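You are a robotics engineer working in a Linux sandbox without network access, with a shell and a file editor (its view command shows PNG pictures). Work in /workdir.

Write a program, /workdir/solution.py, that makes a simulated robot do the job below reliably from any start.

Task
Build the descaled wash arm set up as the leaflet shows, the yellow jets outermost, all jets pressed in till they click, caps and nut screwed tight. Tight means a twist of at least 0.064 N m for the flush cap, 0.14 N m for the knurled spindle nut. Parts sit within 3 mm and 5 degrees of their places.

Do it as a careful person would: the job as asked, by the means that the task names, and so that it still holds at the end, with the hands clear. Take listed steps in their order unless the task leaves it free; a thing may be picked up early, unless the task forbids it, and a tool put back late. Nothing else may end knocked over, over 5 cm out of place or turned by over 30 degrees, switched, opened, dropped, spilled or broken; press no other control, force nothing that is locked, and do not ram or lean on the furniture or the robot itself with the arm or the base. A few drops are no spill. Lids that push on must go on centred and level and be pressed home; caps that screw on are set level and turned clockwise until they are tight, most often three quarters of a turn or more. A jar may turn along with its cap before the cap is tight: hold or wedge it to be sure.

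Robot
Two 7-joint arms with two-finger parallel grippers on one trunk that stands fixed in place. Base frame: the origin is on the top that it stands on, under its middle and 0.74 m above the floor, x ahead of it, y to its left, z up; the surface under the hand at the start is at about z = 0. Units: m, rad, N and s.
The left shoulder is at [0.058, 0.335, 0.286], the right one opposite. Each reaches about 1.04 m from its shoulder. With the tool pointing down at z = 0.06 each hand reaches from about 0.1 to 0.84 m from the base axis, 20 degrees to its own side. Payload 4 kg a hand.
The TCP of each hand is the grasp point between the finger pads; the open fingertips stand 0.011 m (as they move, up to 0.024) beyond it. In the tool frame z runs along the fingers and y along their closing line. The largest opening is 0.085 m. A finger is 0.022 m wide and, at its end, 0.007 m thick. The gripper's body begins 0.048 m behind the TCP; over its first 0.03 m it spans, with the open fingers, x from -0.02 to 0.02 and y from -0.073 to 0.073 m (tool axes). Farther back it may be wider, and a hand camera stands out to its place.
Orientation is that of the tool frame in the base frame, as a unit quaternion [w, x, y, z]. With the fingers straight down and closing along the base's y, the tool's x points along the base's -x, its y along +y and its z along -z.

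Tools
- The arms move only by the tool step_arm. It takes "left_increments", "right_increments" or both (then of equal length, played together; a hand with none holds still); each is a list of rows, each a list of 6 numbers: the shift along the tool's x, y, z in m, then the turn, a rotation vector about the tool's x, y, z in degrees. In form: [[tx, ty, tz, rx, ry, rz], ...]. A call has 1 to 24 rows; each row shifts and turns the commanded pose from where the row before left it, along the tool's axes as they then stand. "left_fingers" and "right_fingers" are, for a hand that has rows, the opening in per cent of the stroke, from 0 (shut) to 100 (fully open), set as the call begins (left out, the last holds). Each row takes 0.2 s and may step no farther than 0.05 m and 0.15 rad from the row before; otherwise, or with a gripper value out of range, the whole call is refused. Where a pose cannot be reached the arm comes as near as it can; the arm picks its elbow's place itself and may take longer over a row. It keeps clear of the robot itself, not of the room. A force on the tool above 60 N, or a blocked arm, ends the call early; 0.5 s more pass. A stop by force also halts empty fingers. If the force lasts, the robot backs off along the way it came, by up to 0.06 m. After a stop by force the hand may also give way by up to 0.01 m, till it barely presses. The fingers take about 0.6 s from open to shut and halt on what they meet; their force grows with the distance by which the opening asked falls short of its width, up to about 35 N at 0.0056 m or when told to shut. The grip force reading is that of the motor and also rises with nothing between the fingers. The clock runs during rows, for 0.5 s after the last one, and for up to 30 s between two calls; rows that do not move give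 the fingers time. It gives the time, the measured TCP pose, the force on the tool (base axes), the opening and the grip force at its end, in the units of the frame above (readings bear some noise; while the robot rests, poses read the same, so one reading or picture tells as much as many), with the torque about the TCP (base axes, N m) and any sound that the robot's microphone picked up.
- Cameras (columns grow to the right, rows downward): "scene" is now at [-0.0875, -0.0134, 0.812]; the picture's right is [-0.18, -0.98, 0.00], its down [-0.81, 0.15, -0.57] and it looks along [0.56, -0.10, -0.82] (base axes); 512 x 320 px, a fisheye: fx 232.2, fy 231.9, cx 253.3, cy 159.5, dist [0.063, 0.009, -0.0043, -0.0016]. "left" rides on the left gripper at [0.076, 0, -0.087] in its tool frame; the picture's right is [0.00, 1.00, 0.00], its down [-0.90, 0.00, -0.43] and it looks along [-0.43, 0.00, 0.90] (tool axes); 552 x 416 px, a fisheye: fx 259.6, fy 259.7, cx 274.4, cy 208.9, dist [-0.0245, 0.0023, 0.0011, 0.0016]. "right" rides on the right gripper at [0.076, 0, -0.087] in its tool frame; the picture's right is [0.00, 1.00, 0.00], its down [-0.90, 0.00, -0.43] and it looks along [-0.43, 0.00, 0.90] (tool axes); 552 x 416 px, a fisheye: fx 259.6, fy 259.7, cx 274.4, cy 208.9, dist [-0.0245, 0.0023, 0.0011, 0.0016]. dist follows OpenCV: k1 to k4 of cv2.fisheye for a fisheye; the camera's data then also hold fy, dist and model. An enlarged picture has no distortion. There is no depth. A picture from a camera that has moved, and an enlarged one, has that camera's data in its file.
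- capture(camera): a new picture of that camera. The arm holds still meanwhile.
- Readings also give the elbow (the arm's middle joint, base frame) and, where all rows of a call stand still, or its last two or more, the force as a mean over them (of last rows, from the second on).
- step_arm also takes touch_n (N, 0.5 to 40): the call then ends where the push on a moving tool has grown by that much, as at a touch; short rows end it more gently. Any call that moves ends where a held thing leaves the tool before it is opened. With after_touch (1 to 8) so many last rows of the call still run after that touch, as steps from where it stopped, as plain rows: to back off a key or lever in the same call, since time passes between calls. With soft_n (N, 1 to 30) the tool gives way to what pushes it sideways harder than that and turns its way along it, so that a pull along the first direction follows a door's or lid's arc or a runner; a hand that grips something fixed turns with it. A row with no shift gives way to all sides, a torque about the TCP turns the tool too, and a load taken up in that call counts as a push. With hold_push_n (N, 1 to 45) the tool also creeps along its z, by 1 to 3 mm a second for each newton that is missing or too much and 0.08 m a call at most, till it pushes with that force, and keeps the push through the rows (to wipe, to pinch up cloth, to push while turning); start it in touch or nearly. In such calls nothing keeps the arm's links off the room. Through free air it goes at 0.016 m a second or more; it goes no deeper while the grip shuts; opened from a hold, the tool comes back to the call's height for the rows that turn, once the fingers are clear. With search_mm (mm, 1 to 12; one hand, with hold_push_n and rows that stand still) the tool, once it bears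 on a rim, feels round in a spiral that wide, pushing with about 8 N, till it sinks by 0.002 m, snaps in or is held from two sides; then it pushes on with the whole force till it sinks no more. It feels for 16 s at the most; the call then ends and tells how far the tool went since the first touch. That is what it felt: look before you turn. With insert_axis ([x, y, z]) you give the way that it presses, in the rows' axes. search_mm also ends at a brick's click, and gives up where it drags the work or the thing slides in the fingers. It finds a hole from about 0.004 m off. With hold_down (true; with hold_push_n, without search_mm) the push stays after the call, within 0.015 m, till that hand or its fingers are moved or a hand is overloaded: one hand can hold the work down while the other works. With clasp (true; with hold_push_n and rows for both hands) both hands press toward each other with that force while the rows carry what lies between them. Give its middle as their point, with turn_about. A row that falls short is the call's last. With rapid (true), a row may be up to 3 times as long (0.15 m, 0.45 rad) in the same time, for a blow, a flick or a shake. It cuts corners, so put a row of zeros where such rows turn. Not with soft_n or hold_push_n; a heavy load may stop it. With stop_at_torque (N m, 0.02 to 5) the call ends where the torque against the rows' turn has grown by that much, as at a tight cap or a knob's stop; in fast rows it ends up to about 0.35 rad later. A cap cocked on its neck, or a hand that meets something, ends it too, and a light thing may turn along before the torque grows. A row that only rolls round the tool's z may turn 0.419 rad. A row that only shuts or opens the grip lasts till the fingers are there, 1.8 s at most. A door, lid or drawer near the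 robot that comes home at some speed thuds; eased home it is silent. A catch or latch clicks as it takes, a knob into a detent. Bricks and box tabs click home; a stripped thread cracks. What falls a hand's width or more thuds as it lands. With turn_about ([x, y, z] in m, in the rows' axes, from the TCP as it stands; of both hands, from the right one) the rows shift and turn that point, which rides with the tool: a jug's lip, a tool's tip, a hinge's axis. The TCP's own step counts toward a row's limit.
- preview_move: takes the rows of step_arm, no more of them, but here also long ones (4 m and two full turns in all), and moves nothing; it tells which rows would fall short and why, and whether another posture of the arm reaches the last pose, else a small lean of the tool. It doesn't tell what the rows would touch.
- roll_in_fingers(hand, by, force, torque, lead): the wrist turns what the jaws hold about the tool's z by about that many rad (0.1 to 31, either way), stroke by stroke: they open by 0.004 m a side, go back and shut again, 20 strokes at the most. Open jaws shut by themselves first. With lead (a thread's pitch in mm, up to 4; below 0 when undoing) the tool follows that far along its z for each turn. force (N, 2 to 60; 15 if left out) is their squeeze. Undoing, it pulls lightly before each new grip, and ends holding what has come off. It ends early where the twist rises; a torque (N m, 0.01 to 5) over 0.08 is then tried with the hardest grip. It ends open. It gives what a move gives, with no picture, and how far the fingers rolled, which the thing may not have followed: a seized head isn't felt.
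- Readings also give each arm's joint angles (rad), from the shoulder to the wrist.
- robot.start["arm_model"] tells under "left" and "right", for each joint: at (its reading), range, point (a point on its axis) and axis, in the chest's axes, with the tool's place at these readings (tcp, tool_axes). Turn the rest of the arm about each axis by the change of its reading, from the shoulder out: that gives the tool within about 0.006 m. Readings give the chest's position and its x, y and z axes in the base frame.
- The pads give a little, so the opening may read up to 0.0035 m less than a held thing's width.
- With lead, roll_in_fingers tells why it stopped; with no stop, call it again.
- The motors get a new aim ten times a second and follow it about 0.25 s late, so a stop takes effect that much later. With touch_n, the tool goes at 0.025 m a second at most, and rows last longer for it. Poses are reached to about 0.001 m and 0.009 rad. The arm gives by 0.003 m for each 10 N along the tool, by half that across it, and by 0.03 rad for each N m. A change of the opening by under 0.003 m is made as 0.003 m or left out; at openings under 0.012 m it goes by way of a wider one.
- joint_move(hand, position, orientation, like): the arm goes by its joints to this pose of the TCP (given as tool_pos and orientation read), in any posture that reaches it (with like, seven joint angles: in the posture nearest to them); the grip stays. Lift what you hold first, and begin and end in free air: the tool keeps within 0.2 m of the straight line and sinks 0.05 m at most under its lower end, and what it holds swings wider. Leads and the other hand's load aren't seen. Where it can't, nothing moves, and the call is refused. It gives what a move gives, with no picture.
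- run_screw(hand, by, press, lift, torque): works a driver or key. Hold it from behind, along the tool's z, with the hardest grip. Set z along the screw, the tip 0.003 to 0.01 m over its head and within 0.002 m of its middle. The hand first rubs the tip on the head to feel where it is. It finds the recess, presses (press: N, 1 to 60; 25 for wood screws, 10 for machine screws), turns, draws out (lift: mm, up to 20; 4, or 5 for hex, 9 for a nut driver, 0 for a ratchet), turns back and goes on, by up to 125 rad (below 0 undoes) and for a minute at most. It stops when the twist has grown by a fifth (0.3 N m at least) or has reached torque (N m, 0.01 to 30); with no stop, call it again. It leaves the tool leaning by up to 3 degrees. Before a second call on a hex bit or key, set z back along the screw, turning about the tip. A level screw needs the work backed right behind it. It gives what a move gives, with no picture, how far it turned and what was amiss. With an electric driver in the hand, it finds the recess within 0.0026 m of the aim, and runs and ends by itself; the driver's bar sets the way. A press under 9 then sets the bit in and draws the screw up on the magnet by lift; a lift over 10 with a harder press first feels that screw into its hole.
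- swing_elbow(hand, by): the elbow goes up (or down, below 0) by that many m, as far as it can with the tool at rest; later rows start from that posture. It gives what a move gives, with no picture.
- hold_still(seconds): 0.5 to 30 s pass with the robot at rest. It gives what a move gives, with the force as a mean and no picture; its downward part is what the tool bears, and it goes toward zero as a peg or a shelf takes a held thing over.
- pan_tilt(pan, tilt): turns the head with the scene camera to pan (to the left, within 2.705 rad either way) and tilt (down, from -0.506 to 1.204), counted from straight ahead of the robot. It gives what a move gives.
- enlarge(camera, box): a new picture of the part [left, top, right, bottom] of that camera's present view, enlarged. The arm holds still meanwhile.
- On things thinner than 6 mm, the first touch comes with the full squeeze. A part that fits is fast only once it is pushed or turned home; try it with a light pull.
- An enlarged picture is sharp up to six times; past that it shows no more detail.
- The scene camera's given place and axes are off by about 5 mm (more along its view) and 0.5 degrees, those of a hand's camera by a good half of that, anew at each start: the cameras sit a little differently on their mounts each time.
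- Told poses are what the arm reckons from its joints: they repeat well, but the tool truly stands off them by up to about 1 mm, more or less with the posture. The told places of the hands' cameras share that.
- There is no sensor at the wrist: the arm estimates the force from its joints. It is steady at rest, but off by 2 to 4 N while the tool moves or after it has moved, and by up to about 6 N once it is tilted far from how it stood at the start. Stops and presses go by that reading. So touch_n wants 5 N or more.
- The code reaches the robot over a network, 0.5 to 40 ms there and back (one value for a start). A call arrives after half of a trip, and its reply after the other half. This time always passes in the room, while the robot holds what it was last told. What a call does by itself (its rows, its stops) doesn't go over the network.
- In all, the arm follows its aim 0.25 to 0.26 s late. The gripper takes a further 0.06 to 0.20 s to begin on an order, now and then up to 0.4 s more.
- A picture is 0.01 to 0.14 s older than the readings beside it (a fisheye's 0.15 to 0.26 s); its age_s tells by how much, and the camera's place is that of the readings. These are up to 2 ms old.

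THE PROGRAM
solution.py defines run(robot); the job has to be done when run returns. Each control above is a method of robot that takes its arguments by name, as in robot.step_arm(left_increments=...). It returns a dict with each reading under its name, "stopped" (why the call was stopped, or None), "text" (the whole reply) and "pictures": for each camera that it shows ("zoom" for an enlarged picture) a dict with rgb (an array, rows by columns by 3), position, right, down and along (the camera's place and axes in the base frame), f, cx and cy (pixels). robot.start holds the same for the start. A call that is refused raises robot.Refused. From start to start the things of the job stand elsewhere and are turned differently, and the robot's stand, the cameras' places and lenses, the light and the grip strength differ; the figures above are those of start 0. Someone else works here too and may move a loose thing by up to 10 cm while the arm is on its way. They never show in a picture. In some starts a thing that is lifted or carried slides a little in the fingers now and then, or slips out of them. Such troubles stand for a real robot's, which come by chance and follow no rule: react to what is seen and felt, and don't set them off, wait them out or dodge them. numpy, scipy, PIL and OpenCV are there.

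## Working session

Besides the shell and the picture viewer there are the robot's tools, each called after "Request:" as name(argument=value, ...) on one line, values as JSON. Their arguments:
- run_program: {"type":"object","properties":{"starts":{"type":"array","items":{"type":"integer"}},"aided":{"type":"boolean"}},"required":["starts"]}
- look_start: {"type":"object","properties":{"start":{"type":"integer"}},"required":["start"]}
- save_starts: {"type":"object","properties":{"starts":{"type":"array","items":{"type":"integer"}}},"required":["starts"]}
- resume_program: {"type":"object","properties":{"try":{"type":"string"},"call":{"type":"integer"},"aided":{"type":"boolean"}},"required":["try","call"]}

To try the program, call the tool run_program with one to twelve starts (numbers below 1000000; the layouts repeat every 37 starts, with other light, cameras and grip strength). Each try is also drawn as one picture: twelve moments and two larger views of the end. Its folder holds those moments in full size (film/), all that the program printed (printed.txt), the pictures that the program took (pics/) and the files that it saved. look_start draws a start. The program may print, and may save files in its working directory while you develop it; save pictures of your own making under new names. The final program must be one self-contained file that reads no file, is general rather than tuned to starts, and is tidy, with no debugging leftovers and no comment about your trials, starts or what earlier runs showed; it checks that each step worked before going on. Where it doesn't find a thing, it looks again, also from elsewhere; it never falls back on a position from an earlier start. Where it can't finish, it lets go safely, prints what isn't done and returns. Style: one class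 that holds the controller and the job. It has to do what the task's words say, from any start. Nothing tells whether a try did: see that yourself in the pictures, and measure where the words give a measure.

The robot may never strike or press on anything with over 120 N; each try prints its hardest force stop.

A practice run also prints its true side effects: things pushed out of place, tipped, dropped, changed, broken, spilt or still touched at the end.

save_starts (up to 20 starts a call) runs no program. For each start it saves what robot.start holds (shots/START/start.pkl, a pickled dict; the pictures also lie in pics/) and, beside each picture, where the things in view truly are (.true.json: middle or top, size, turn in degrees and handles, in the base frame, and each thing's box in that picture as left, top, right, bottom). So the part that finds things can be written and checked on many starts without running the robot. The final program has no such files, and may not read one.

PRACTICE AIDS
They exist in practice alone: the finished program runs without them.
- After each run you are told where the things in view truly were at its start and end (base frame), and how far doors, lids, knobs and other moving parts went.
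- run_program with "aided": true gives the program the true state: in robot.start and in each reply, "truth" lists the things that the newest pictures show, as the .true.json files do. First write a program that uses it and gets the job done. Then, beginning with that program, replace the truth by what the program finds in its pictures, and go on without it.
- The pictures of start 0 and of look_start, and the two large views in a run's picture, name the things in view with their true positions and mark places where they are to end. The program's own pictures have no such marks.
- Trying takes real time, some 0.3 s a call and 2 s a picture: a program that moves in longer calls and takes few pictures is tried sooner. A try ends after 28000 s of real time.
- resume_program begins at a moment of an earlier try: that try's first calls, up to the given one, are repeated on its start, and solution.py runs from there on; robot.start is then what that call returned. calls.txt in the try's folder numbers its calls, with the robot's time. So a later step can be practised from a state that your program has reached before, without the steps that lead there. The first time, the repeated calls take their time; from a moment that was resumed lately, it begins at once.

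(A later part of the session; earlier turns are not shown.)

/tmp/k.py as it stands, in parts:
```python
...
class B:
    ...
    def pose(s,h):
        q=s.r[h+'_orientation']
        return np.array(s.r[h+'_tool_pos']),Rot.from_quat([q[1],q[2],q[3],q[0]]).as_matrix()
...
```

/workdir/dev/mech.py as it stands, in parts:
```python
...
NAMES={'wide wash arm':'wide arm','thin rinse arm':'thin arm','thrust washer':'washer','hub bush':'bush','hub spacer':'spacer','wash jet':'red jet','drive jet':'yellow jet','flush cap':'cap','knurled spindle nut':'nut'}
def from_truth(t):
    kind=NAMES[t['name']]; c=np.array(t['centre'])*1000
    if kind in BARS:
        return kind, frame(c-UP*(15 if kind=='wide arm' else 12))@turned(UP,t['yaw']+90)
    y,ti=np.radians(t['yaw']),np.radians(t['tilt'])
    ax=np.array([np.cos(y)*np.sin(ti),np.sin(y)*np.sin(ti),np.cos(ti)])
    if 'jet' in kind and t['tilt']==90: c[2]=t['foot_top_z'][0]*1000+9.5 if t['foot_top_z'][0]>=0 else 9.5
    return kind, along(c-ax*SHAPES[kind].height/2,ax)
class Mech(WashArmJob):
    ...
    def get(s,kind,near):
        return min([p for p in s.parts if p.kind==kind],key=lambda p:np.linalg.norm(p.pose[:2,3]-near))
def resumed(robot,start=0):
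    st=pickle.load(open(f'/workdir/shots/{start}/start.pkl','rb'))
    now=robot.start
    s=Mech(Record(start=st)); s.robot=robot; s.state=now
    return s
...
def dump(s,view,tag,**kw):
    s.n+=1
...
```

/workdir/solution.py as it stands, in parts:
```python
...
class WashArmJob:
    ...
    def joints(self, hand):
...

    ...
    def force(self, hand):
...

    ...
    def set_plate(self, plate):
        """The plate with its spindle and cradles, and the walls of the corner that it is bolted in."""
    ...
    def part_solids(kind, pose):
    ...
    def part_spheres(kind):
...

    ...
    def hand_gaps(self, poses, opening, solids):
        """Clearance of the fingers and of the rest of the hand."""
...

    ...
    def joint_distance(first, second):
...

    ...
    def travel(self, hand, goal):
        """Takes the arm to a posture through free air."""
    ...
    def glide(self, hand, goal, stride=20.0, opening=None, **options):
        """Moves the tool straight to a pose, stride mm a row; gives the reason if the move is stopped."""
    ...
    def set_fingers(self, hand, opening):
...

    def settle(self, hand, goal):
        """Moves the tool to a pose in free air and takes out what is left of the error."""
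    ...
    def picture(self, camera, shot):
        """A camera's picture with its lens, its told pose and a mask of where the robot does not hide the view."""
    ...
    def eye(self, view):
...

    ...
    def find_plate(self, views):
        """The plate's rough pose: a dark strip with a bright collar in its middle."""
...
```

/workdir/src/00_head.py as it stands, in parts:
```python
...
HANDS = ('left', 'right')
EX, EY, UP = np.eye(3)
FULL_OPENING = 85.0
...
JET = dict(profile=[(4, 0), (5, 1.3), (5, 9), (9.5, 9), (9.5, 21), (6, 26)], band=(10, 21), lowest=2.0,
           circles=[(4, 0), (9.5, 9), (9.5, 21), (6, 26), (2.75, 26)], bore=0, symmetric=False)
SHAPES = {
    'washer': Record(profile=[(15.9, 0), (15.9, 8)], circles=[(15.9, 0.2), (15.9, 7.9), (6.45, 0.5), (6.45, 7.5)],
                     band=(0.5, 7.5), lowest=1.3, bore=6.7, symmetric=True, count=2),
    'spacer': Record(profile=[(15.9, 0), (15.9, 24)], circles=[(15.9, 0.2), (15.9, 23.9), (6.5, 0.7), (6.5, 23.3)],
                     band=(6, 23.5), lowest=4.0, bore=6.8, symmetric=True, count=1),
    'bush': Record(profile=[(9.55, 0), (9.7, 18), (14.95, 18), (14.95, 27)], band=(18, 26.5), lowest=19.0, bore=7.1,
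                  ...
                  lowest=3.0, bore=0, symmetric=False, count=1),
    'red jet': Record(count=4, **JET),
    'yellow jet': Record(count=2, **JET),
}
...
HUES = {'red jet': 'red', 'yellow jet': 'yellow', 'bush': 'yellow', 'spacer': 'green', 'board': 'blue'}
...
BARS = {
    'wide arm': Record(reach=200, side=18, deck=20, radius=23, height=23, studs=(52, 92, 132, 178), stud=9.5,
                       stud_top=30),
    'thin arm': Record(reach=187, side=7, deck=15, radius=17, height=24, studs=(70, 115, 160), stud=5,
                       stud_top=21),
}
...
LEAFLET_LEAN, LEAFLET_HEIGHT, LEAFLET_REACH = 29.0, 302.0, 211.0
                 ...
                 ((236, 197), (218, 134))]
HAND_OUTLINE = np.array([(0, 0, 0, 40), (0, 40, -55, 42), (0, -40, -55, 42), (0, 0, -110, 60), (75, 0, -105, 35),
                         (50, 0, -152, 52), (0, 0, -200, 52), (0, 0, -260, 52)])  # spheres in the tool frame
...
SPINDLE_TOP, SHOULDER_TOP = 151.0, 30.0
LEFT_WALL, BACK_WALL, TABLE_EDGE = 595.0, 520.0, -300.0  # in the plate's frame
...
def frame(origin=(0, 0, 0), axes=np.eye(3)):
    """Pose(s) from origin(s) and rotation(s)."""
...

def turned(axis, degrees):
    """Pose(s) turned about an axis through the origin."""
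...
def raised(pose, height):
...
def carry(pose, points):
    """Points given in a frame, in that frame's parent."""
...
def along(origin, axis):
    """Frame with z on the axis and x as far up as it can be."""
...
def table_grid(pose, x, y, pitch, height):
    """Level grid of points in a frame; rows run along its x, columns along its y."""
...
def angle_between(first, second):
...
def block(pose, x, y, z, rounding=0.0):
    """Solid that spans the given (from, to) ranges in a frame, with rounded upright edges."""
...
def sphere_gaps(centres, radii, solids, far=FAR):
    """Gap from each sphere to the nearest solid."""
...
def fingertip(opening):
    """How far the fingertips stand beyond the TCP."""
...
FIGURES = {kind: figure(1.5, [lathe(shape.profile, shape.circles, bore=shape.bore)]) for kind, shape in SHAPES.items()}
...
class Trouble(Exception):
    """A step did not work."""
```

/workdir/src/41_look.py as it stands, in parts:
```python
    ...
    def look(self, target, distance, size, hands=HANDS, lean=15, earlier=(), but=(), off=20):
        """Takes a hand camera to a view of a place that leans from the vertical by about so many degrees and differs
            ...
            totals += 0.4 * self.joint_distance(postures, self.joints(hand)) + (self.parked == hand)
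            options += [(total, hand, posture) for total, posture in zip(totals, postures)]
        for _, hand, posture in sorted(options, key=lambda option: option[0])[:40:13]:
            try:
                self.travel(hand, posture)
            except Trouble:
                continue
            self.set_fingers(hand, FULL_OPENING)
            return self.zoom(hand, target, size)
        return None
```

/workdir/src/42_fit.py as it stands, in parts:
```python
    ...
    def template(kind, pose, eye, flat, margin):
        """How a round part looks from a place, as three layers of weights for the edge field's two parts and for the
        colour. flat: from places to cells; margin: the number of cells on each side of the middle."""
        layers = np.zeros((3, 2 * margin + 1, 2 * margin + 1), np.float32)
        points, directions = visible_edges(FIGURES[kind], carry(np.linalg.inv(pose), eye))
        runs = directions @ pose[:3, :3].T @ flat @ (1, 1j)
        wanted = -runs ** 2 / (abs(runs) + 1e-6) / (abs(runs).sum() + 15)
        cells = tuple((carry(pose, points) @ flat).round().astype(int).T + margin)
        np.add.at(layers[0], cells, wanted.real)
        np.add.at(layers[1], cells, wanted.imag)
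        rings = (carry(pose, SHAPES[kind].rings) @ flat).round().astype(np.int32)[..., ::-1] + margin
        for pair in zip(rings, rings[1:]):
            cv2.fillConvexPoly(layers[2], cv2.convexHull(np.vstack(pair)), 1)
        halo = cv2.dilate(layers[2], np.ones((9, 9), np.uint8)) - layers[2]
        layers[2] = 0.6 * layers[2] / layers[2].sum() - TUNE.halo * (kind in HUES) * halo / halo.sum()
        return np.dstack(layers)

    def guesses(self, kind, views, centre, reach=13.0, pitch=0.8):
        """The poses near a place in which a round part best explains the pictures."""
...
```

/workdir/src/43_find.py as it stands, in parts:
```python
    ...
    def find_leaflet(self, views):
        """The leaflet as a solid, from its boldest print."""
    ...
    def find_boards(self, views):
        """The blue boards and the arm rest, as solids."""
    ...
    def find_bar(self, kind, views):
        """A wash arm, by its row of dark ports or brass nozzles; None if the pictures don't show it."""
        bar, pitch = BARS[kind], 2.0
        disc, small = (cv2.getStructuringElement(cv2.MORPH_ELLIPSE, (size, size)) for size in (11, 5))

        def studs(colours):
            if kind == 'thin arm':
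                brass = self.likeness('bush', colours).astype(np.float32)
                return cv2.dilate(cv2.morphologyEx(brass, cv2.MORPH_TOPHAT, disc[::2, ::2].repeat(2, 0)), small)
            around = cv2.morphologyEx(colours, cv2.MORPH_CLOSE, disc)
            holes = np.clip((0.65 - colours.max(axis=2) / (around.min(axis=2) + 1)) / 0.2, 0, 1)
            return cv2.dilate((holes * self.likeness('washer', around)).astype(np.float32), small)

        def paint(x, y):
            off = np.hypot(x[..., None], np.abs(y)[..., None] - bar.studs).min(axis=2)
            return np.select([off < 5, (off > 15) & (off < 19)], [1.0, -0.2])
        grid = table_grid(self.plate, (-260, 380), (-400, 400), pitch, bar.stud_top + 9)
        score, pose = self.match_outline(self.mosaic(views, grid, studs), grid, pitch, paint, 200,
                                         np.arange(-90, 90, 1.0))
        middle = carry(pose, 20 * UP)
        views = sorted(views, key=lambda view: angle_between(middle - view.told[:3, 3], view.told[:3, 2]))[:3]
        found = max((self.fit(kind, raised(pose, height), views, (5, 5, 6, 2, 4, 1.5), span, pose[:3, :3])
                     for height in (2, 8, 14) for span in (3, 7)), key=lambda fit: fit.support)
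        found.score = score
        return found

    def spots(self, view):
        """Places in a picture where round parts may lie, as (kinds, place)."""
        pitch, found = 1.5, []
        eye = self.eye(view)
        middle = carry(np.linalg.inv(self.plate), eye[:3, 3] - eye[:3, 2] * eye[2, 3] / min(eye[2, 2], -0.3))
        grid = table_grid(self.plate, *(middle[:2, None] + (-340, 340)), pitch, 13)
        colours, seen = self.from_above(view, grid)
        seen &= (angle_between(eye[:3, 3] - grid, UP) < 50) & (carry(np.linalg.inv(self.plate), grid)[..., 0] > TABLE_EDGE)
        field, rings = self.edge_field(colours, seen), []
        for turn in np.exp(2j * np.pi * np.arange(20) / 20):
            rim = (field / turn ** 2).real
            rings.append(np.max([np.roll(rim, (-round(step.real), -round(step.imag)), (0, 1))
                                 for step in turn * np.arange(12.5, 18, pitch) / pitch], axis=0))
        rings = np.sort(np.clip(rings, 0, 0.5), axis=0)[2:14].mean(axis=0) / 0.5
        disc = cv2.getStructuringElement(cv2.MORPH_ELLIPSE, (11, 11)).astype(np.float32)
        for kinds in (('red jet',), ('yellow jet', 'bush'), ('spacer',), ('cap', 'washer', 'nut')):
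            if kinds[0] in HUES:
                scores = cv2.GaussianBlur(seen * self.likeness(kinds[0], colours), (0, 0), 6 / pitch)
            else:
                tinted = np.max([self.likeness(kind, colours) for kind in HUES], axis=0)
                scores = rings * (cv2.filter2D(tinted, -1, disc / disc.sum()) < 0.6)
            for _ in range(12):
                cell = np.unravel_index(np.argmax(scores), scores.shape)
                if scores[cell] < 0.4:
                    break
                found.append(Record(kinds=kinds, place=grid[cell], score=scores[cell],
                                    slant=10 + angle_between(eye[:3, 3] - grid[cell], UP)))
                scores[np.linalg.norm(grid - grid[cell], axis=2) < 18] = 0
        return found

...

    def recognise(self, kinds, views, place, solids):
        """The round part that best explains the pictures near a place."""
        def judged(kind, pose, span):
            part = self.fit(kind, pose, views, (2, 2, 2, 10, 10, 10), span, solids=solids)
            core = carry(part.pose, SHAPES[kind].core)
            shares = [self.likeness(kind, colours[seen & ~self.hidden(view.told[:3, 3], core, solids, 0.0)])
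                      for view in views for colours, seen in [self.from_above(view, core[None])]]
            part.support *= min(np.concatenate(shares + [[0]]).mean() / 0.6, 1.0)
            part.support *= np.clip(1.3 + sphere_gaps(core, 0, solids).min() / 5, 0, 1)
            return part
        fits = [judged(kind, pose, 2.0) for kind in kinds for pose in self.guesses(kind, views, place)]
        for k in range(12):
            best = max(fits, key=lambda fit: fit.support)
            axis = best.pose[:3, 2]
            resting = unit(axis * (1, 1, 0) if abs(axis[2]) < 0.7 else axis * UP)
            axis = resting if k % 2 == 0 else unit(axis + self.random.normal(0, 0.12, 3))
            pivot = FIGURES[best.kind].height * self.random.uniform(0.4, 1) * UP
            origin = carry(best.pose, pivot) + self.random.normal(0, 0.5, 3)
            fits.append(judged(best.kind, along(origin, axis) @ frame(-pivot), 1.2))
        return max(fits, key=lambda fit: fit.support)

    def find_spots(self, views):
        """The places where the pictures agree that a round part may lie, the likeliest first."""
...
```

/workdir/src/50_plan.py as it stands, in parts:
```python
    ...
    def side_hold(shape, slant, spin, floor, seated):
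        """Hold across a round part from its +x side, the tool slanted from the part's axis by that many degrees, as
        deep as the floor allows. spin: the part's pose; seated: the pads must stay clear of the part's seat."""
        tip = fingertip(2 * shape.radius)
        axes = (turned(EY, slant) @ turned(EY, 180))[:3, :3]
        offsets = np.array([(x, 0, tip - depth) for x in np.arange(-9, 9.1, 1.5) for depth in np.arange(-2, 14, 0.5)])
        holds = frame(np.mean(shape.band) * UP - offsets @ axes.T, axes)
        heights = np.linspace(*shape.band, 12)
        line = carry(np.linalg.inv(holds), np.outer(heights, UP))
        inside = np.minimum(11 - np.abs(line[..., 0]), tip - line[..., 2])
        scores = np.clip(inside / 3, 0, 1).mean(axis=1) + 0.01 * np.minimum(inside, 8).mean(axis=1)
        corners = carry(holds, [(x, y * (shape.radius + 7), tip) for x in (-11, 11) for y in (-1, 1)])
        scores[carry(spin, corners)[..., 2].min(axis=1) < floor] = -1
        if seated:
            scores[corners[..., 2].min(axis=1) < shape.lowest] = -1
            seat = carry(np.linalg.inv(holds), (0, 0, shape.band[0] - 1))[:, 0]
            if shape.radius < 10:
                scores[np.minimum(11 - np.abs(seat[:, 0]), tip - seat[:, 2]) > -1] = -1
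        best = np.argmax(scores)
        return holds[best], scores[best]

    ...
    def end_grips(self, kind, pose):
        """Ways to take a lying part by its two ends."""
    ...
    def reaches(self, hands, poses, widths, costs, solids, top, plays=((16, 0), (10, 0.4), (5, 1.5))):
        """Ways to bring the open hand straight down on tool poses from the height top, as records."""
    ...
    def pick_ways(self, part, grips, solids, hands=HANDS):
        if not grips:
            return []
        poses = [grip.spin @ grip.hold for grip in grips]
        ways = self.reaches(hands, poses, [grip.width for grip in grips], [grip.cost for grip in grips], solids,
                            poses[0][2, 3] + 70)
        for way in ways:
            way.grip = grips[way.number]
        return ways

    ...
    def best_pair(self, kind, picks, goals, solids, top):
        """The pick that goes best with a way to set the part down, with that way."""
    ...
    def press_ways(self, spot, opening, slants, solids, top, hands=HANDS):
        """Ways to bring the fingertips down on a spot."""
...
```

```bash
cd /workdir; sed -i 's/TUNE.halo \*/0.6 */' src/42_fit.py; sed -i '/^TUNE=/d' dev/mech.py
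python3 - <<'E'
def sub(p,a,b):
    t=open(p).read(); assert t.count(a)==1,(p,a,t.count(a)); open(p,'w').write(t.replace(a,b))
sub('src/00_head.py',"HAND_OUTLINE = ","""# The leaflet's steps: the part, its place along the plate and the height of its foot.
STEPS = [('washer', 0, 30), ('wide arm', 0, 38), ('bush', 0, 43), ('red jet', -52, 59), ('red jet', 52, 59),
         ('red jet', -92, 59), ('red jet', 92, 59), ('yellow jet', -132, 59), ('yellow jet', 132, 59),
         ('cap', -178, 58), ('cap', 178, 58), ('spacer', 0, 70), ('thin arm', 0, 94), ('bush', 0, 100),
         ('washer', 0, 127), ('nut', 0, 135)]
TWISTS = {'cap': 0.15, 'nut': 0.25}  # N m, well over what counts as tight
SWEEP = [(-70, -360), (210, -360), (210, -120), (-90, -120), (-90, 120), (210, 120), (210, 360), (-70, 360)]
LOOKALIKES = (('red jet',), ('yellow jet', 'bush'), ('spacer',), ('cap', 'washer', 'nut'))
HAND_OUTLINE = """)
sub('src/43_find.py',"for kinds in (('red jet',), ('yellow jet', 'bush'), ('spacer',), ('cap', 'washer', 'nut')):","for kinds in LOOKALIKES:")
t=open('src/00_head.py').read()
import re
t=t.replace(", count=2)",")").replace(", count=1)",")").replace("Record(count=4, **JET)","Record(**JET)").replace("Record(count=2, **JET)","Record(**JET)")
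open('src/00_head.py','w').write(t)
t=open('src/43_find.py').read()
a=t.index("        middle = carry(pose, 20 * UP)"); b=t.index("    def spots(self")
t=t[:a]+"        return Record(kind=kind, pose=raised(pose, 9), placed=False) if score > 0.5 else None\n\n"+t[b:]
open('src/43_find.py','w').write(t)
sub('src/41_look.py',"""            return self.zoom(hand, target, size)
        return None
""","""            return self.zoom(hand, target, size)
        return None

    def looks(self, targets, hands=HANDS, lean=25, but=()):
        \"\"\"Pictures by one camera from different sides, of targets given as place, distance and size.\"\"\"
        views = []
        for target in targets:
            view = views and self.look(*target, [views[0].camera], lean, views, but)
            view = view or self.look(*target, hands, lean, views, but)
            views += [view] if view else []
        if not views:
            raise Trouble('no camera gets a view')
        return views
""")
E
cat > src/44_track.py <<'E'

    # ---- Keeping track of things

    def calibrate(self):
        """Finds the plate, how the hands' cameras sit on their mounts, and how far the two arms disagree."""
        score, plate = self.find_plate(self.lenses.values())
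        for pan, tilt in ((0, 1.1), (0.6, 1.0), (-0.6, 1.0), (0, 0.7)):
            if score < 0.55:
                self.call('pan_tilt', pan=pan, tilt=tilt)
                view = self.picture('scene', self.call('capture', camera='scene')['pictures']['scene'])
                score, plate = max((score, plate), self.find_plate([view]), key=lambda found: found[0])
        self.set_plate(plate)
        self.fixtures = [block(plate @ frame((250, -80, 0)) @ turned(EY, LEAFLET_LEAN), (0, 200), (-260, 260), (0, 330))]
        targets = [(carry(plate, (0, y, z)), distance, size) for y, z, distance, size in (
            (0, 40, 330, 450), (150, 20, 200, 200), (0, 40, 330, 450), (0, 70, 220, 230), (-150, 20, 200, 200))]
        plates = {}
        for hand in HANDS:
            views = self.looks(targets, [hand])
            best = Record(pose=plate, support=0)
            for yaw, span in ((0, 12), (-1, 8), (1, 8), (0, 4), (0.3, 3), (-0.3, 3)):
                found = self.fit('plate', best.pose @ turned(UP, yaw), views, (6, 6, 0.5, 0, 0, 2), span, mount=3)
                best = max(best, found, key=lambda fit: fit.support)
            if best.support < 0.45:
                raise Trouble('the plate is not found')
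            plates[hand], self.mounts[hand] = best.pose, best.mount
        plate = frame(sum(plates.values())[:3, 3] * (0.5, 0.5, 0),
                      Rotation.from_matrix([pose[:3, :3] for pose in plates.values()]).mean().as_matrix())
        self.offsets.update({hand: pose[:3, 3] - plate[:3, 3] for hand, pose in plates.items()})
        self.set_plate(plate)

    def sweep(self, places, lean=8):
        views = [self.look(carry(self.plate, (x, y, 10)), 380, 480, lean=lean, off=10) for x, y in places]
        return [view for view in views if view]

    def survey(self):
        views = self.sweep(SWEEP)
        self.fixtures = self.find_leaflet(views) + self.find_boards(views)
        self.gather(views)

    def missing(self):
        """The kinds of the parts that are not accounted for."""
        kinds = [kind for kind, _, _ in STEPS]
        for part in self.parts:
            kinds.remove(part.kind)
        return kinds

    def gather(self, views):
        """Takes a close look wherever wide views suggest a part that is not accounted for."""
        for kind in BARS:
            bar = kind in self.missing() and self.find_bar(kind, views)
            if bar and self.measure(bar):
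                self.parts.append(bar)
        misses = 0
        for spot in sorted(self.find_spots(views), key=lambda spot: spot.kinds[0] not in HUES):
            known = [solid for part in self.parts for solid in self.part_solids(part.kind, part.pose)]
            column = spot.place * (1, 1, 0) + np.outer((4, 13, 22), UP)
            if (set(spot.kinds) & set(self.missing()) and sphere_gaps(column, 0, known).min() > 3
                    and spot.score > 0.12 + 0.04 * misses):
                part = self.recognise(spot.kinds, self.looks([(spot.place, 240, 110)] * 2), spot.place, self.solids())
                if part.support > 0.58 and part.kind in self.missing():
                    self.parts.append(Record(kind=part.kind, pose=part.pose, placed=False))
                else:
                    misses += 1

    def search(self, kind, near=None):
        """Looks for a part of a kind that is not accounted for: near a place first, then everywhere."""
        rounds = [(SWEEP, 8), (np.add(SWEEP, (-70, 60)), 25), (np.add(SWEEP, (30, -60)), 35)]
        if near is not None:
            rounds.insert(0, (carry(np.linalg.inv(self.plate), near)[:2] + [(-50, 0), (30, 50), (30, -50)], 12))
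        for places, lean in rounds:
            if kind in self.missing():
                self.gather(self.sweep(places, lean))

    def measure(self, part, lean=25):
        """Takes a part's pose anew from close by; tells whether the part is there."""
        solids, middle = self.solids(part), self.middle(part)
        if part.kind in BARS:
            views = self.looks([(carry(part.pose, (0, y, 15)), distance, size) for y, distance, size in (
                (0, 330, 450), (-100, 240, 260), (100, 240, 260))], lean=lean, but=[part])
            found = Record(pose=part.pose, support=0)
            for height, span in ((0, 8), (-6, 6), (6, 6), (0, 2), (1, 1.5), (-1, 1.5)):
                fit = self.fit(part.kind, raised(found.pose, height), views, (5, 5, 6, 2, 4, 1.5), span,
                               part.pose[:3, :3], solids=solids)
                found = max(found, fit, key=lambda fit: fit.support)
        else:
            views = self.looks([(middle, 240, 110)] * 2, lean=lean, but=[part])
            found = self.recognise([part.kind], views, middle, solids, part.pose)
        if found.support < 0.45:
            return False
        part.pose = found.pose
        return True

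    def locate(self, part, lean=25):
        """Measures a part that may have moved; if it is gone, looks for it and gives up the step at hand."""
        if not (self.measure(part, lean) or self.measure(part, 60 - lean)):
            self.parts = [other for other in self.parts if other is not part]
            self.search(part.kind, part.pose[:3, 3])
            raise Trouble(f'the {part.kind} is not where it was')
E
cat > src/60_hand.py <<'E'

    # ---- Taking and setting down

    def sink(self, hand, depth, stride, touch=8):
        """Lowers the tool by depth or till it touches something; gives the way that is left."""
        goal = raised(self.tool(hand), -depth)
        if depth > 0:
            self.glide(hand, goal, stride, touch_n=touch)
        return self.tool(hand)[2, 3] - goal[2, 3]

    def rise(self, hand, height):
        """Lifts the tool straight up to a height."""
        self.glide(hand, raised(self.tool(hand), max(height - self.tool(hand)[2, 3], 0)), 12)

    def held_pose(self):
        return self.tool(self.held.hand) @ np.linalg.inv(self.held.grip)

    def take(self, part, way):
        """Checks that a part still lies as planned, grips it and lifts it."""
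        hand, bar = way.hand, part.kind in BARS
        self.travel(hand, way.posture)
        self.set_fingers(hand, FULL_OPENING)
        view = self.zoom(hand, way.pose[:3, 3], 260 if bar else 90)
        found = self.fit(part.kind, part.pose, [view], (0.8, 0.8, 0.4) + (0.3 if bar else 1.5,) * 3, 2.5,
                         solids=self.solids(part))
        if found.support < 0.4 and not part.doubted:
            part.doubted = True
            self.locate(part)
            raise Trouble(f'the {part.kind} may have moved')
        change = found.pose @ np.linalg.inv(part.pose) if found.support >= 0.4 else np.eye(4)
        goal, part.doubted = change @ way.pose, False
        self.set_fingers(hand, way.opening)
        stopped = self.glide(hand, raised(goal, 22), 5, touch_n=12)
        if not stopped:
            self.settle(hand, raised(goal, 22))
        if stopped or self.sink(hand, 22, 2.5, 10) > 2.5:
            self.rise(hand, goal[2, 3] + way.rise)
            self.locate(part)
            raise Trouble(f'the fingers met something beside the {part.kind}')
        self.set_fingers(hand, 0)
        if not -3.5 < self.opening(hand) - way.grip.width < 1.5:
            self.set_fingers(hand, way.opening)
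            self.rise(hand, goal[2, 3] + way.rise)
            self.locate(part)
            raise Trouble(f'the fingers missed the {part.kind}')
        grip = np.linalg.inv(change @ way.grip.spin) @ self.tool(hand)
        grip[:3, 3] += grip[:3, 1] * ((way.grip.hold - grip)[:3, 3] @ grip[:3, 1])
        self.held = Record(hand=hand, part=part, grip=grip, width=self.opening(hand))
        self.glide(hand, raised(self.tool(hand), 10), 2.5)
        self.rise(hand, goal[2, 3] + way.rise)
        self.check_held()

    def check_held(self):
        """Makes sure that the fingers are not empty."""
        held = self.held
        if self.opening(held.hand) > held.width - 4:
            held.part.pose = self.held_pose()
            return
        self.held, self.parts = None, [part for part in self.parts if part is not held.part]
        self.rise(held.hand, self.tool(held.hand)[2, 3] + 30)
        self.search(held.part.kind, self.tool(held.hand)[:3, 3])
        raise Trouble(f'the {held.part.kind} slipped out of the fingers')

    def gauge_grip(self):
        """Measures how the held part lies in the fingers."""
        self.check_held()
        hand, part, tool = self.held.hand, self.held.part, self.tool(self.held.hand)
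        bar = part.kind in BARS
        view = self.zoom(hand, tool[:3, 3] if bar else self.middle(part), 200 if bar else 75)
        freedom, best = (2, 0.3, 2, 0.3, 3, 0.3) if bar else (1.5, 0.3, 1.5, 1, 4, 1), Record(support=0)
        for x, z, turn in [(0, 0, 0)] + list(itertools.product((-4, 0, 4), (0, 4), (-15, 0, 15))):
            if best.support < 0.6:
                start = tool @ frame((x, 0, z)) @ turned(EY, turn / (3 if bar else 1)) @ np.linalg.inv(self.held.grip)
                found = self.fit(part.kind, start, [view], freedom, 2.5, tool[:3, :3], solids=self.solids())
                found.support -= 0.05 * any((x, z, turn))
                best = max(best, found, key=lambda fit: fit.support)
        if best.support > 0.35:
            self.held.grip, part.pose = np.linalg.inv(best.pose) @ tool, best.pose

    def hover(self, way, height):
        """Brings the held part to a height over its place, as it now lies in the fingers."""
        for _ in range(2):
            goal = raised(way.spin @ self.held.grip, height - way.spin[2, 3])
            fingers, body = self.hand_gaps(np.array([goal, way.spin @ self.held.grip]), self.held.width, self.solids())
            if fingers.min() < -1 or body.min() < -3:
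                raise Trouble(f'the {self.held.part.kind} has shifted in the fingers')
            self.settle(way.hand, goal)
            before = self.held.grip
            self.gauge_grip()
            if np.linalg.norm((before - self.held.grip)[:3, 3]) < 2.5:
                break
        self.settle(way.hand, raised(way.spin @ self.held.grip, height - way.spin[2, 3]))

    def lower(self, way, height, stride):
        """Lowers the held part's foot to a height; gives the way that is left."""
        left = self.sink(way.hand, self.held_pose()[2, 3] - height, stride)
        self.check_held()
        return left

    def release(self, way):
        part, hand = self.held.part, self.held.hand
        part.pose = self.held_pose()
        self.set_fingers(hand, way.opening)
        self.held = None
        self.glide(hand, raised(self.tool(hand), 15), 4)
        self.rise(hand, way.pose[2, 3] + way.rise)

    def set_aside(self, way):
        """Sets the held part down on the table."""
        part = self.held.part
        self.travel(way.hand, way.posture)
        self.hover(way, way.spin[2, 3] + 25)
        self.lower(way, way.spin[2, 3] + 5, 4)
        self.lower(way, way.spin[2, 3] - 1, 1)
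        self.release(way)
        self.locate(part)

    def feel_in(self, hand):
        """Feels round for the hole while the held part bears on a rim."""
        down = self.tool(hand)[2, :3] * -1
        self.step(hand, np.zeros((4, 6)), hold_push_n=9, search_mm=4, insert_axis=down.tolist())

    def pass_rim(self, way, rim, depth):
        """Lowers the held part from over a rim until its foot is so deep in."""
        for attempt in range(4):
            self.hover(way, rim + 6)
            if self.lower(way, rim - depth, 1.2) > 1.5 and attempt:
                self.feel_in(way.hand)
                self.check_held()
                self.lower(way, rim - depth, 1.2)
            if self.held_pose()[2, 3] < rim - depth + 1.5:
                return
            self.glide(way.hand, raised(self.tool(way.hand), rim + 6 - self.held_pose()[2, 3]), 3)
        raise Trouble(f'the {self.held.part.kind} does not go in')

    def slide_to(self, way, height):
        """Slides the held part down the spindle until its foot is at a height."""
        for _ in range(4):
            if self.lower(way, height, 5) < 1.5:
                return
            self.glide(way.hand, raised(self.tool(way.hand), 2), 2)
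        raise Trouble(f'the {self.held.part.kind} sticks on the spindle')

    def press(self, part, goal):
        """Presses a jet or a bush home with the fingertips; tells whether it clicked."""
        opening, limit = (16, 42) if part.kind == 'bush' else (0, 50)
        top = carry(goal, SHAPES[part.kind].height * UP)
        ways = self.press_ways(top, opening, (0, 25), self.solids(part), top[2] + 75)
        if not ways:
            raise Trouble(f'no hand can press the {part.kind}')
        way = min(ways, key=lambda way: way.cost + 0.3 * self.joint_distance(way.posture, self.joints(way.hand))
                  + (way.hand == self.parked))
        self.travel(way.hand, way.posture)
        self.set_fingers(way.hand, opening)
        self.settle(way.hand, raised(way.pose, part.pose[2, 3] - goal[2, 3] + 8))
        idle, clicked = self.force(way.hand)[2], False
        while self.force(way.hand)[2] - idle < limit and self.tool(way.hand)[2, 3] > way.pose[2, 3] - 5 and not clicked:
            reply = self.step(way.hand, [np.append(-0.0018 * self.tool(way.hand)[2, :3], (0, 0, 0))])
            clicked = 'snap' in reply['text'] or 'click' in reply['text']
            if reply['stopped']:
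                break
        self.glide(way.hand, raised(self.tool(way.hand), 15), 4)
        self.rise(way.hand, way.pose[2, 3] + way.rise)
        part.pose = goal
        return clicked

    def screw(self, way):
        """Turns the held cap or nut down its thread, stroke by stroke, until it is tight."""
        hand, part = way.hand, self.held.part
        twist, width = TWISTS[part.kind], 2 * SHAPES[part.kind].radius
        axis = self.held_pose()[:3, 3]
        for _ in range(40):
            stopped = self.step(hand, [(0, 0, 0, 0, 0, 15)] * 8, hold_push_n=7, stop_at_torque=twist)['stopped']
            if stopped:
                break
            self.set_fingers(hand, width + 8)
            self.step(hand, [(0, 0, 0, 0, 0, -20)] * 6)
            upright = frame((*axis[:2], self.tool(hand)[2, 3]), along(axis, -UP)[:3, :3])
            roll = math.degrees(math.atan2(*(self.tool(hand)[:3, 0] @ upright[:3, :2])[::-1]))
            self.settle(hand, upright @ turned(UP, roll))
            self.set_fingers(hand, 0)
        for _ in range(5):
            reply = self.call('roll_in_fingers', hand=hand, by=1.0, force=35, torque=twist)
            if reply['fingers rolled'] < 0.2:
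                return
        raise Trouble(f'the {part.kind} does not get tight')
E
cat > src/70_job.py <<'E'

    # ---- The job

    def free_places(self, part, near, hand):
        """Poses in which a part can be set down on the open table, near a place and handy for a hand."""
        places = table_grid(self.plate, (-200, 261), (-480, 481), 20, 0).reshape(-1, 3)
        built = block(self.plate, (-75, 75), (-230, 230), (0, 100))
        solids = [solid for solid in self.solids(part) if solid.high[2] > 1] + [built]
        if part.kind in BARS:
            poses = (frame(places[:, None], self.plate[:3, :3]) @ turned(UP, np.arange(0, 180, 30))).reshape(-1, 4, 4)
        else:
            poses = frame(places)
        spheres = self.part_spheres(part.kind)
        centres = carry(poses, spheres[:, :3])
        gaps = np.minimum(sphere_gaps(centres * (1, 1, 0.2), spheres[:, 3], solids, 70.0),
                          carry(np.linalg.inv(self.plate), centres)[..., 0] - TABLE_EDGE - 60).min(axis=1)
        places = poses[:, :3, 3]
        costs = np.linalg.norm(places - near, axis=1) / 400 - gaps / 25
        costs += ((np.linalg.norm(places - self.arms[hand].base * (1, 1, 0), axis=1) - 470) / 170) ** 2
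        costs[gaps < 12] = np.inf
        found = []
        while len(found) < 3 and np.isfinite(costs.min()):
            found.append(poses[np.argmin(costs)])
            costs[np.linalg.norm(places - found[-1][:3, 3], axis=1) < 110] = np.inf
        return found

    def fitting_slants(self, kind):
        """The slants of the tool with which a kind of part can be set on its place."""
        if kind in TWISTS:
            return (0,)
        return (0, 22, 32) if kind in BARS else (0, 25, 35, 45, 55, 64)

    def plan_fitting(self, part, goal):
        """Ways to take a part and to set it on its place, or None."""
        solids = self.solids(part)
        poses = [part.pose]
        if part.kind in SHAPES and SHAPES[part.kind].symmetric:
            poses.append(part.pose @ frame(SHAPES[part.kind].height * UP) @ turned(EX, 180))
        grips = [grip for pose in poses for grip in self.grips(part.kind, pose, self.fitting_slants(part.kind), True)]
        cost, pick, put = self.best_pair(part.kind, self.pick_ways(part, grips, solids), [goal], solids,
                                         self.rim(part.kind, goal) + 35)
        return pick and (pick, put)

    def rim(self, kind, goal):
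        """The height of a part's foot at which it first meets what it goes on."""
        return goal[2, 3] + 9 if kind == 'cap' or 'jet' in kind else SPINDLE_TOP

    def move_aside(self, part):
        """Lays a part where it is easy to take, the right way up if it can; tells whether there is a way to."""
        solids, bar = self.solids(part), part.kind in BARS
        grips = self.grips(part.kind, part.pose, (0, 22) if bar else range(0, 181, 15), False)
        if not bar and abs(part.pose[2, 2]) < 0.5:
            grips += self.end_grips(part.kind, part.pose)
        picks = self.pick_ways(part, grips, solids)
        if not picks:
            return False
        places = self.free_places(part, part.pose[:3, 3], picks[0].hand)
        stances = [places] if 'jet' not in part.kind or part.pose[2, 2] > 0.7 else []
        if not bar:
            shape = SHAPES[part.kind]
            lying = frame((-shape.height / 2, 0, shape.radius)) @ turned(EY, 90)
            stances.append([place @ turned(UP, yaw) @ lying for place in places for yaw in range(0, 360, 30)])
        for goals in stances:
            _, pick, put = self.best_pair(part.kind, picks, goals, solids, 60) if goals else (0, None, None)
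            if pick:
                self.take(part, pick)
                self.set_aside(put)
                return True
        return False

    def fetch(self, kind, goal):
        """Takes a loose part of a kind so that it can go on its place; gives the way to set it there."""
        self.search(kind)
        for _ in range(4):
            loose = sorted((part for part in self.parts if part.kind == kind and not part.placed),
                           key=lambda part: np.linalg.norm((part.pose - goal)[:3, 3]))
            for part in loose:
                ways = self.plan_fitting(part, goal)
                if ways:
                    self.take(part, ways[0])
                    return ways[1]
            if not any(self.move_aside(part) for part in loose):
                break
        raise Trouble(f'no {kind} is found that a hand can take')

    def clear_plate(self):
        """Moves away what would be out of reach under or beside the wide arm."""
        space = [block(self.plate, (-45, 45), (-215, 215), (0, 100))]
        for part in list(self.parts):
            spheres = self.part_spheres(part.kind)
            if not part.placed and part.kind != 'wide arm' and sphere_gaps(
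                    carry(part.pose, spheres[:, :3]), spheres[:, 3], space).min() < 0:
                self.move_aside(part)

    def install(self, kind, goal):
        """One try at a step of the leaflet."""
        if kind == 'wide arm':
            self.clear_plate()
        way = self.fetch(kind, goal)
        part, seat, rim = self.held.part, goal[2, 3], self.rim(kind, goal)
        self.travel(way.hand, way.posture)
        if kind in TWISTS:
            self.pass_rim(way, rim, 2)
            self.lower(way, seat, 1)
            self.screw(way)
        elif 'jet' in kind:
            self.pass_rim(way, rim, 6)
            self.lower(way, seat, 1)
        else:
            self.pass_rim(way, rim, 7)
            if kind == 'bush':
                self.slide_to(way, seat + 22)
                self.lower(way, seat + 12, 1)
            else:
                if kind == 'wide arm':
                    self.slide_to(way, 64)
                    self.pass_rim(way, 57, 8)
                self.slide_to(way, seat + 5)
                self.lower(way, seat - 1, 1)
        self.release(way)
        if kind == 'bush' or 'jet' in kind:
            self.press(part, goal)
        self.locate(part, 40)
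        part.placed = self.seated(part, goal)
        if not part.placed:
            raise Trouble(f'the {kind} does not sit right')

    def seated(self, part, goal):
        error = np.linalg.inv(goal) @ part.pose
        middle = carry(error, FIGURES[part.kind].height / 2 * UP) - FIGURES[part.kind].height / 2 * UP
        tilt = angle_between(error[:3, 2], UP)
        if part.kind in BARS:
            return np.linalg.norm(middle) < 2.2 and tilt < 4 and abs(error[0, 1]) < 0.04
        return np.linalg.norm(middle) < 2.5 and min(tilt, 180 - tilt if SHAPES[part.kind].symmetric else tilt) < 5

    def goal(self, y, z):
        """A part's place: on the spindle, or on the wide arm as that lies."""
        if y:
            arm = next(part.pose for part in self.parts if part.kind == 'wide arm')
            ahead = arm[:3, 1] * np.sign(arm[:3, 1] @ self.plate[:3, 1])
            return frame((*(arm[:2, 3] + y * ahead[:2]), z), self.plate[:3, :3])
        return raised(self.plate, z)

    def build(self):
        self.calibrate()
        self.survey()
        for kind, y, z in STEPS:
            for attempt in range(6):
                try:
                    self.install(kind, self.goal(y, z))
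                    break
                except Trouble as trouble:
                    if attempt == 5 or self.held:
                        raise
                    print(f'trying again: {trouble}')
E
python3 - <<'E'
def sub(p,a,b):
    t=open(p).read(); assert t.count(a)==1,(p,a,t.count(a)); open(p,'w').write(t.replace(a,b))
import os; os.chdir('/workdir')
sub('src/43_find.py',"def recognise(self, kinds, views, place, solids):","def recognise(self, kinds, views, place, solids, *expected):")
sub('src/43_find.py',"for pose in self.guesses(kind, views, place)]","for pose in self.guesses(kind, views, place) + list(expected)]")
sub('src/43_find.py',"pose=raised(pose, 9), placed=False)","pose=raised(pose, 9), placed=False, doubted=False)")
sub('src/44_track.py',"pose=part.pose, placed=False))","pose=part.pose, placed=False, doubted=False))")
sub('src/50_plan.py',"scores = np.clip(inside / 3, 0, 1).mean(axis=1) + 0.01 * np.minimum(inside, 8).mean(axis=1)","scores = np.clip(inside / 3, 0, 1).mean(axis=1) + 0.01 * np.minimum(inside, 8).mean(axis=1)\n        scores -= 0.001 * np.abs(offsets[:, 0])")
sub('src/50_plan.py',"""        ways = self.reaches(hands, poses, [grip.width for grip in grips], [grip.cost for grip in grips], solids,
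                            poses[0][2, 3] + 70)""","""        threaded = np.linalg.norm((part.pose - self.plate)[:2, 3]) < 12
        ways = self.reaches(hands, poses, [grip.width for grip in grips], [grip.cost for grip in grips], solids,
                            poses[0][2, 3] + max(70, threaded * (SPINDLE_TOP + 35 - part.pose[2, 3])))""")
E
cat > dev/run.py <<'E'
import traceback, functools
def loc(s,pose):
    q=np.linalg.inv(s.plate)@pose
    return '(%.1f %.1f %.1f|%.2f %.2f %.2f%s)'%(*q[:3,3],*q[:3,2],' y%.2f'%((np.degrees(np.arctan2(q[1,0],q[0,0]))+90)%180-90))
class Dev(Mech):
    calls=0; last={}; tag=''; depth=0; t0=time.process_time(); best=None
    def log(s,*a): print('[%d %.0f]'%(s.calls,s.state['clock']),*a,flush=True)
    def call(s,name,**a):
        try: r=Mech.call(s,name,**a)
        except s.robot.Refused as e:
            s.calls+=1; s.log('REFUSED',name,str(e)[:100]); raise
        s.calls+=1
        if r.get('pictures'): s.last=r
        if name=='joint_move' and r['stopped']: s.log('JOINT STOP',r['stopped'])
        for l in r['text'].split('\n'):
            if l.startswith('heard') or 'slid' in l or 'left the' in l or 'search' in l or 'felt' in l: s.log('TEXT',l[:200])
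        if name=='roll_in_fingers' or 'search_mm' in a or 'stop_at_torque' in a:
            h=a.get('hand') or ('left' if 'left_increments' in a else 'right'); s.log('  ',name,r.get('fingers rolled'),(r['stopped'] or '')[:70],loc(s,s.tool(h)),'F',s.force(h),'M',r[h+'_moment'],'q',s.joints(h))
        return r
    def true_of(s,kind,pose):
        c=[from_truth(t) for t in s.last.get('truth',[]) if NAMES.get(t['name'])==kind]
        if not c: return ''
        return 'TRUE '+loc(s,min((p for k,p in c),key=lambda p:np.linalg.norm(p[:3,3]-pose[:3,3])))
    def zoom(s,*a):
        v=Mech.zoom(s,*a); s.n+=1; v.n=s.n
        if SAVE:
            d=dict(v.__dict__); d.update(mounts=dict(s.mounts),offsets=dict(s.offsets),plate=s.plate,tool=s.tool(v.camera),parts=[Record(**p.__dict__) for p in s.parts],fixtures=s.fixtures,held=s.held,truth=s.last.get('truth'),tag=s.tag)
            pickle.dump(d,open(f'v{s.n:03d}_{s.tag}.pkl','wb'))
        return v
    def fit(s,kind,pose,views,*a,**k):
        f=Mech.fit(s,kind,pose,views,*a,**k); f.n=[getattr(v,'n',0) for v in views]; s.fits.append(f); return f
    def bestfit(s): 
        f=max(s.fits,key=lambda f:f.support); return f'sup {f.support:.2f} v{f.n}'
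    def calibrate(s):
        s.tag='calib'; s.fits=[]; Mech.calibrate(s); s.log('plate',s.plate[:3,3],s.offsets,[round(float(f.support),2) for f in s.fits],[s.mounts[h][:3,3] for h in HANDS])
    def sweep(s,*a):
        s.tag='sweep'; v=Mech.sweep(s,*a); s.log('sweep',len(v)); s.tag='close'; return v
    def recognise(s,kinds,views,place,*a):
        f=Mech.recognise(s,kinds,views,place,*a)
        if len(a)==1: s.log('spot',f.kind,'%.2f'%f.support,f.n,loc(s,f.pose),s.true_of(f.kind,f.pose))
        return f
    def measure(s,part,*a):
        s.tag='measure'; s.fits=[]; ok=Mech.measure(s,part,*a); s.log('measure',part.kind,ok,s.bestfit(),loc(s,part.pose),s.true_of(part.kind,part.pose)); s.tag='close'; return ok
    def take(s,part,way):
        s.tag='take'; s.fits=[]; s.log('take',part.kind,way.hand,way.grip.style,'open',way.opening,'cost %.1f'%way.cost,loc(s,part.pose)); p0=part.pose
        try: Mech.take(s,part,way)
        finally: s.fits and s.log('   hover fit %.2f'%s.fits[0].support,s.fits[0].n,(s.fits[0].pose-p0)[:3,3],'gap %.1f'%s.opening(way.hand))
    def gauge_grip(s):
        s.tag='hand'; s.fits=[]; g=s.held.grip; Mech.gauge_grip(s); d=g.copy(); d=np.linalg.inv(s.held.grip)@g
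        k=s.held.part.kind; m=FIGURES[k].height/2*UP
        s.log('   grip',s.bestfit(),len(s.fits),'moved',carry(np.linalg.inv(s.held.grip),m)-carry(np.linalg.inv(g),m),Rotation.from_matrix(d[:3,:3]).as_rotvec(degrees=True),loc(s,s.held_pose()),s.true_of(k,s.held_pose()))
    def lower(s,way,height,stride):
        left=Mech.lower(s,way,height,stride); s.log('   lower to %.1f left %.1f'%(height,left),loc(s,s.held_pose()),'F',s.force(way.hand),'stop' if s.state['stopped'] else ''); return left
    def press(s,part,goal):
        s.pressing=[]; r=Mech.press(s,part,goal); s.log('pressed',r,' '.join(s.pressing)); s.pressing=None; return r
    pressing=None
    def step(s,hand,rows,*a,**k):
        r=Mech.step(s,hand,rows,*a,**k)
        if s.pressing is not None and len(rows)==1: s.pressing.append('%.1f:%.0f'%(s.tool(hand)[2,3]-fingertip(s.opening(hand)),s.force(hand)[2]))
        return r
    def move_aside(s,part):
        s.log('ASIDE',part.kind,loc(s,part.pose)); r=Mech.move_aside(s,part); s.log('aside done',r); return r
    def install(s,kind,goal):
        s.log('=== STEP',kind,loc(s,goal),'cpu %.0f'%(time.process_time()-s.t0))
        pickle.dump({k:v for k,v in s.__dict__.items() if k in('mounts','offsets','plate','fixtures','parts','parked','n','calls','done')},open(f'state_{s.calls:04d}.pkl','wb'))
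        return Mech.install(s,kind,goal)
SAVE=True
def run(robot):
    s=Dev(robot); s.fits=[]
    try: s.build(); s.log('DONE')
    except Exception: traceback.print_exc(file=sys.stdout); s.log('FAILED')
import sys
E
python3 dev/build.py mech.py run.py; python3 -m py_compile solution.py; python3 -m pyflakes solution.py 2>/dev/null | head
```

```text
(no output)
```

Request:
run_program(starts=[0], aided=true)

```text
start 0: the program ran to its end; ended at 463 s after 217 calls; force stops 0; side effects: wa washer1 is still touched; picture: runs/023_start0/film.png
truly, at the start (base frame, m): wide wash arm middle [0.373, -0.03, 0.029], turned -93.0 degrees; thin rinse arm middle [0.443, -0.034, 0.026], turned -93.0 degrees; thrust washer middle [0.531, 0.34, 0.004], turned -180.0 degrees; thrust washer middle [0.171, 0.4, 0.004], turned 118.0 degrees; hub bush middle [0.406, 0.424, 0.014], turned 34.0 degrees; hub bush middle [0.238, 0.294, 0.022], turned 85.0 degrees; hub spacer middle [0.567, 0.177, 0.012], turned 72.0 degrees; drive jet middle [0.163, -0.09, 0.01], turned -24.0 degrees; wash jet middle [0.259, -0.137, 0.02], turned 116.0 degrees; wash jet middle [0.453, -0.434, 0.01], turned 115.0 degrees; wash jet middle [0.254, -0.205, 0.02], turned -86.0 degrees; wash jet middle [0.251, -0.057, 0.02], turned 156.0 degrees; drive jet middle [0.39, -0.314, 0.018], turned -131.0 degrees; flush cap middle [0.403, -0.429, 0.009], turned 18.0 degrees; flush cap middle [0.315, -0.443, 0.009], turned 100.0 degrees; knurled spindle nut middle [0.1, 0.07, 0.011], turned 51.0 degrees
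truly, at the end (base frame, m): wide wash arm middle [0.373, -0.03, 0.029], turned -93.0 degrees; thin rinse arm middle [0.443, -0.034, 0.026], turned -93.0 degrees; thrust washer middle [0.531, 0.34, 0.004], turned -180.0 degrees; thrust washer middle [0.26, -0.022, 0.191], turned 165.0 degrees; hub bush middle [0.406, 0.424, 0.014], turned 34.0 degrees; hub bush middle [0.238, 0.294, 0.022], turned 85.0 degrees; hub spacer middle [0.567, 0.177, 0.012], turned 72.0 degrees; drive jet middle [0.163, -0.09, 0.01], turned -24.0 degrees; wash jet middle [0.259, -0.137, 0.02], turned 116.0 degrees; wash jet middle [0.453, -0.434, 0.01], turned 115.0 degrees; wash jet middle [0.254, -0.205, 0.02], turned -86.0 degrees; wash jet middle [0.251, -0.057, 0.02], turned 156.0 degrees; drive jet middle [0.39, -0.314, 0.018], turned -131.0 degrees; flush cap middle [0.403, -0.429, 0.009], turned 18.0 degrees; flush cap middle [0.315, -0.443, 0.009], turned 100.0 degrees; knurled spindle nut middle [0.1, 0.07, 0.011], turned 51.0 degrees
3 360.5 0.0|0.00 0.00 1.00 y-0.05)
[161 332] spot cap 0.82 [45, 46] (143.2 -409.1 -0.5|-0.01 0.00 1.00 y-41.65) TRUE (142.6 -408.4 0.0|0.00 0.00 1.00 y-0.05)
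[169 350] spot washer 0.92 [47, 48] (-87.7 420.4 -0.5|-0.00 -0.02 1.00 y8.06) TRUE (-88.6 420.8 0.0|0.00 0.00 1.00 y-0.05)
[176 364] spot nut 0.82 [49, 50] (-160.3 90.2 0.0|0.00 -0.00 1.00 y-72.56) TRUE (-160.0 90.9 0.0|0.00 0.00 1.00 y-0.05)
[184 386] spot cap 0.24 [51, 52] (150.6 455.1 13.5|0.35 0.92 -0.16 y69.76) TRUE (142.6 -408.4 0.0|0.00 0.00 1.00 y-0.05)
[191 406] spot washer 0.12 [53, 54] (-184.9 211.3 17.8|-0.85 -0.53 -0.01 y32.55) TRUE (-88.6 420.8 0.0|0.00 0.00 1.00 y-0.05)
[200 426] spot cap 0.83 [55, 56] (55.4 -423.7 -0.1|-0.00 -0.00 1.00 y-30.07) TRUE (54.6 -422.3 0.0|0.00 0.00 1.00 y-0.05)
[200 426] === STEP washer (0.0 -0.0 30.0|0.00 0.00 1.00 y0.00) cpu 64
[200 426] take washer left (45, 1) open 47.8 cost 2.6 (-87.7 420.4 -0.5|-0.00 -0.02 1.00 y8.06)
[210 450] above [180.87 400.8   37.86] F [-0.4  0.2 -0.6] M [0.02, -0.34, -0.03] gap 48.5 grip 0.0  []
[211 452] down [181.17 400.9   25.16] F [-0.3  0.1 -1.7] M [0.0, -0.25, 0.07] gap 48.5 grip 0.0  []
[212 453] shut [181.07 400.9   25.26] F [-0.4  0.  -1.5] M [0.0, -0.19, 0.05] gap 30.7 grip 35.1  []
[214 456] lifted [180.97 401.5   94.66] F [ 0.7  0.1 -0.1] M [0.2, -0.27, -0.04] gap 30.7 grip 34.8  []
[214 456] held truth {'name': 'thrust washer', 'centre': [0.172, 0.399, 0.074], 'size': [0.032, 0.032, 0.008], 'yaw': 119.0, 'tilt': 0, 'foot_top_z': [0.069, 0.078]} expected [171.98 400.25  68.86] [-0.01 -0.02  1.  ] true [172. 399.  70.]
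Traceback (most recent call last):
  File "solution.py", line 1859, in run
    try: s.build(); s.log('DONE')
         ~~~~~~~^^
  File "solution.py", line 1679, in build
    self.install(kind, self.goal(y, z))
    ~~~~~~~~~~~~^^^^^^^^^^^^^^^^^^^^^^^
  File "solution.py", line 1855, in install
    return Mech.install(s,kind,goal)
           ~~~~~~~~~~~~^^^^^^^^^^^^^
  File "solution.py", line 1639, in install
    self.pass_rim(way, rim, 7)
    ~~~~~~~~~~~~~^^^^^^^^^^^^^
  File "solution.py", line 1469, in pass_rim
    self.hover(way, rim + 6)
    ~~~~~~~~~~^^^^^^^^^^^^^^
  File "solution.py", line 1427, in hover
    fingers, body = self.hand_gaps(np.array([goal, way.spin @ self.held.grip]), self.held.width, self.solids())
                                                                                ^^^^^^^^^^^^^^^
AttributeError: 'types.SimpleNamespace' object has no attribute 'width'
[216 462] FAILED
```

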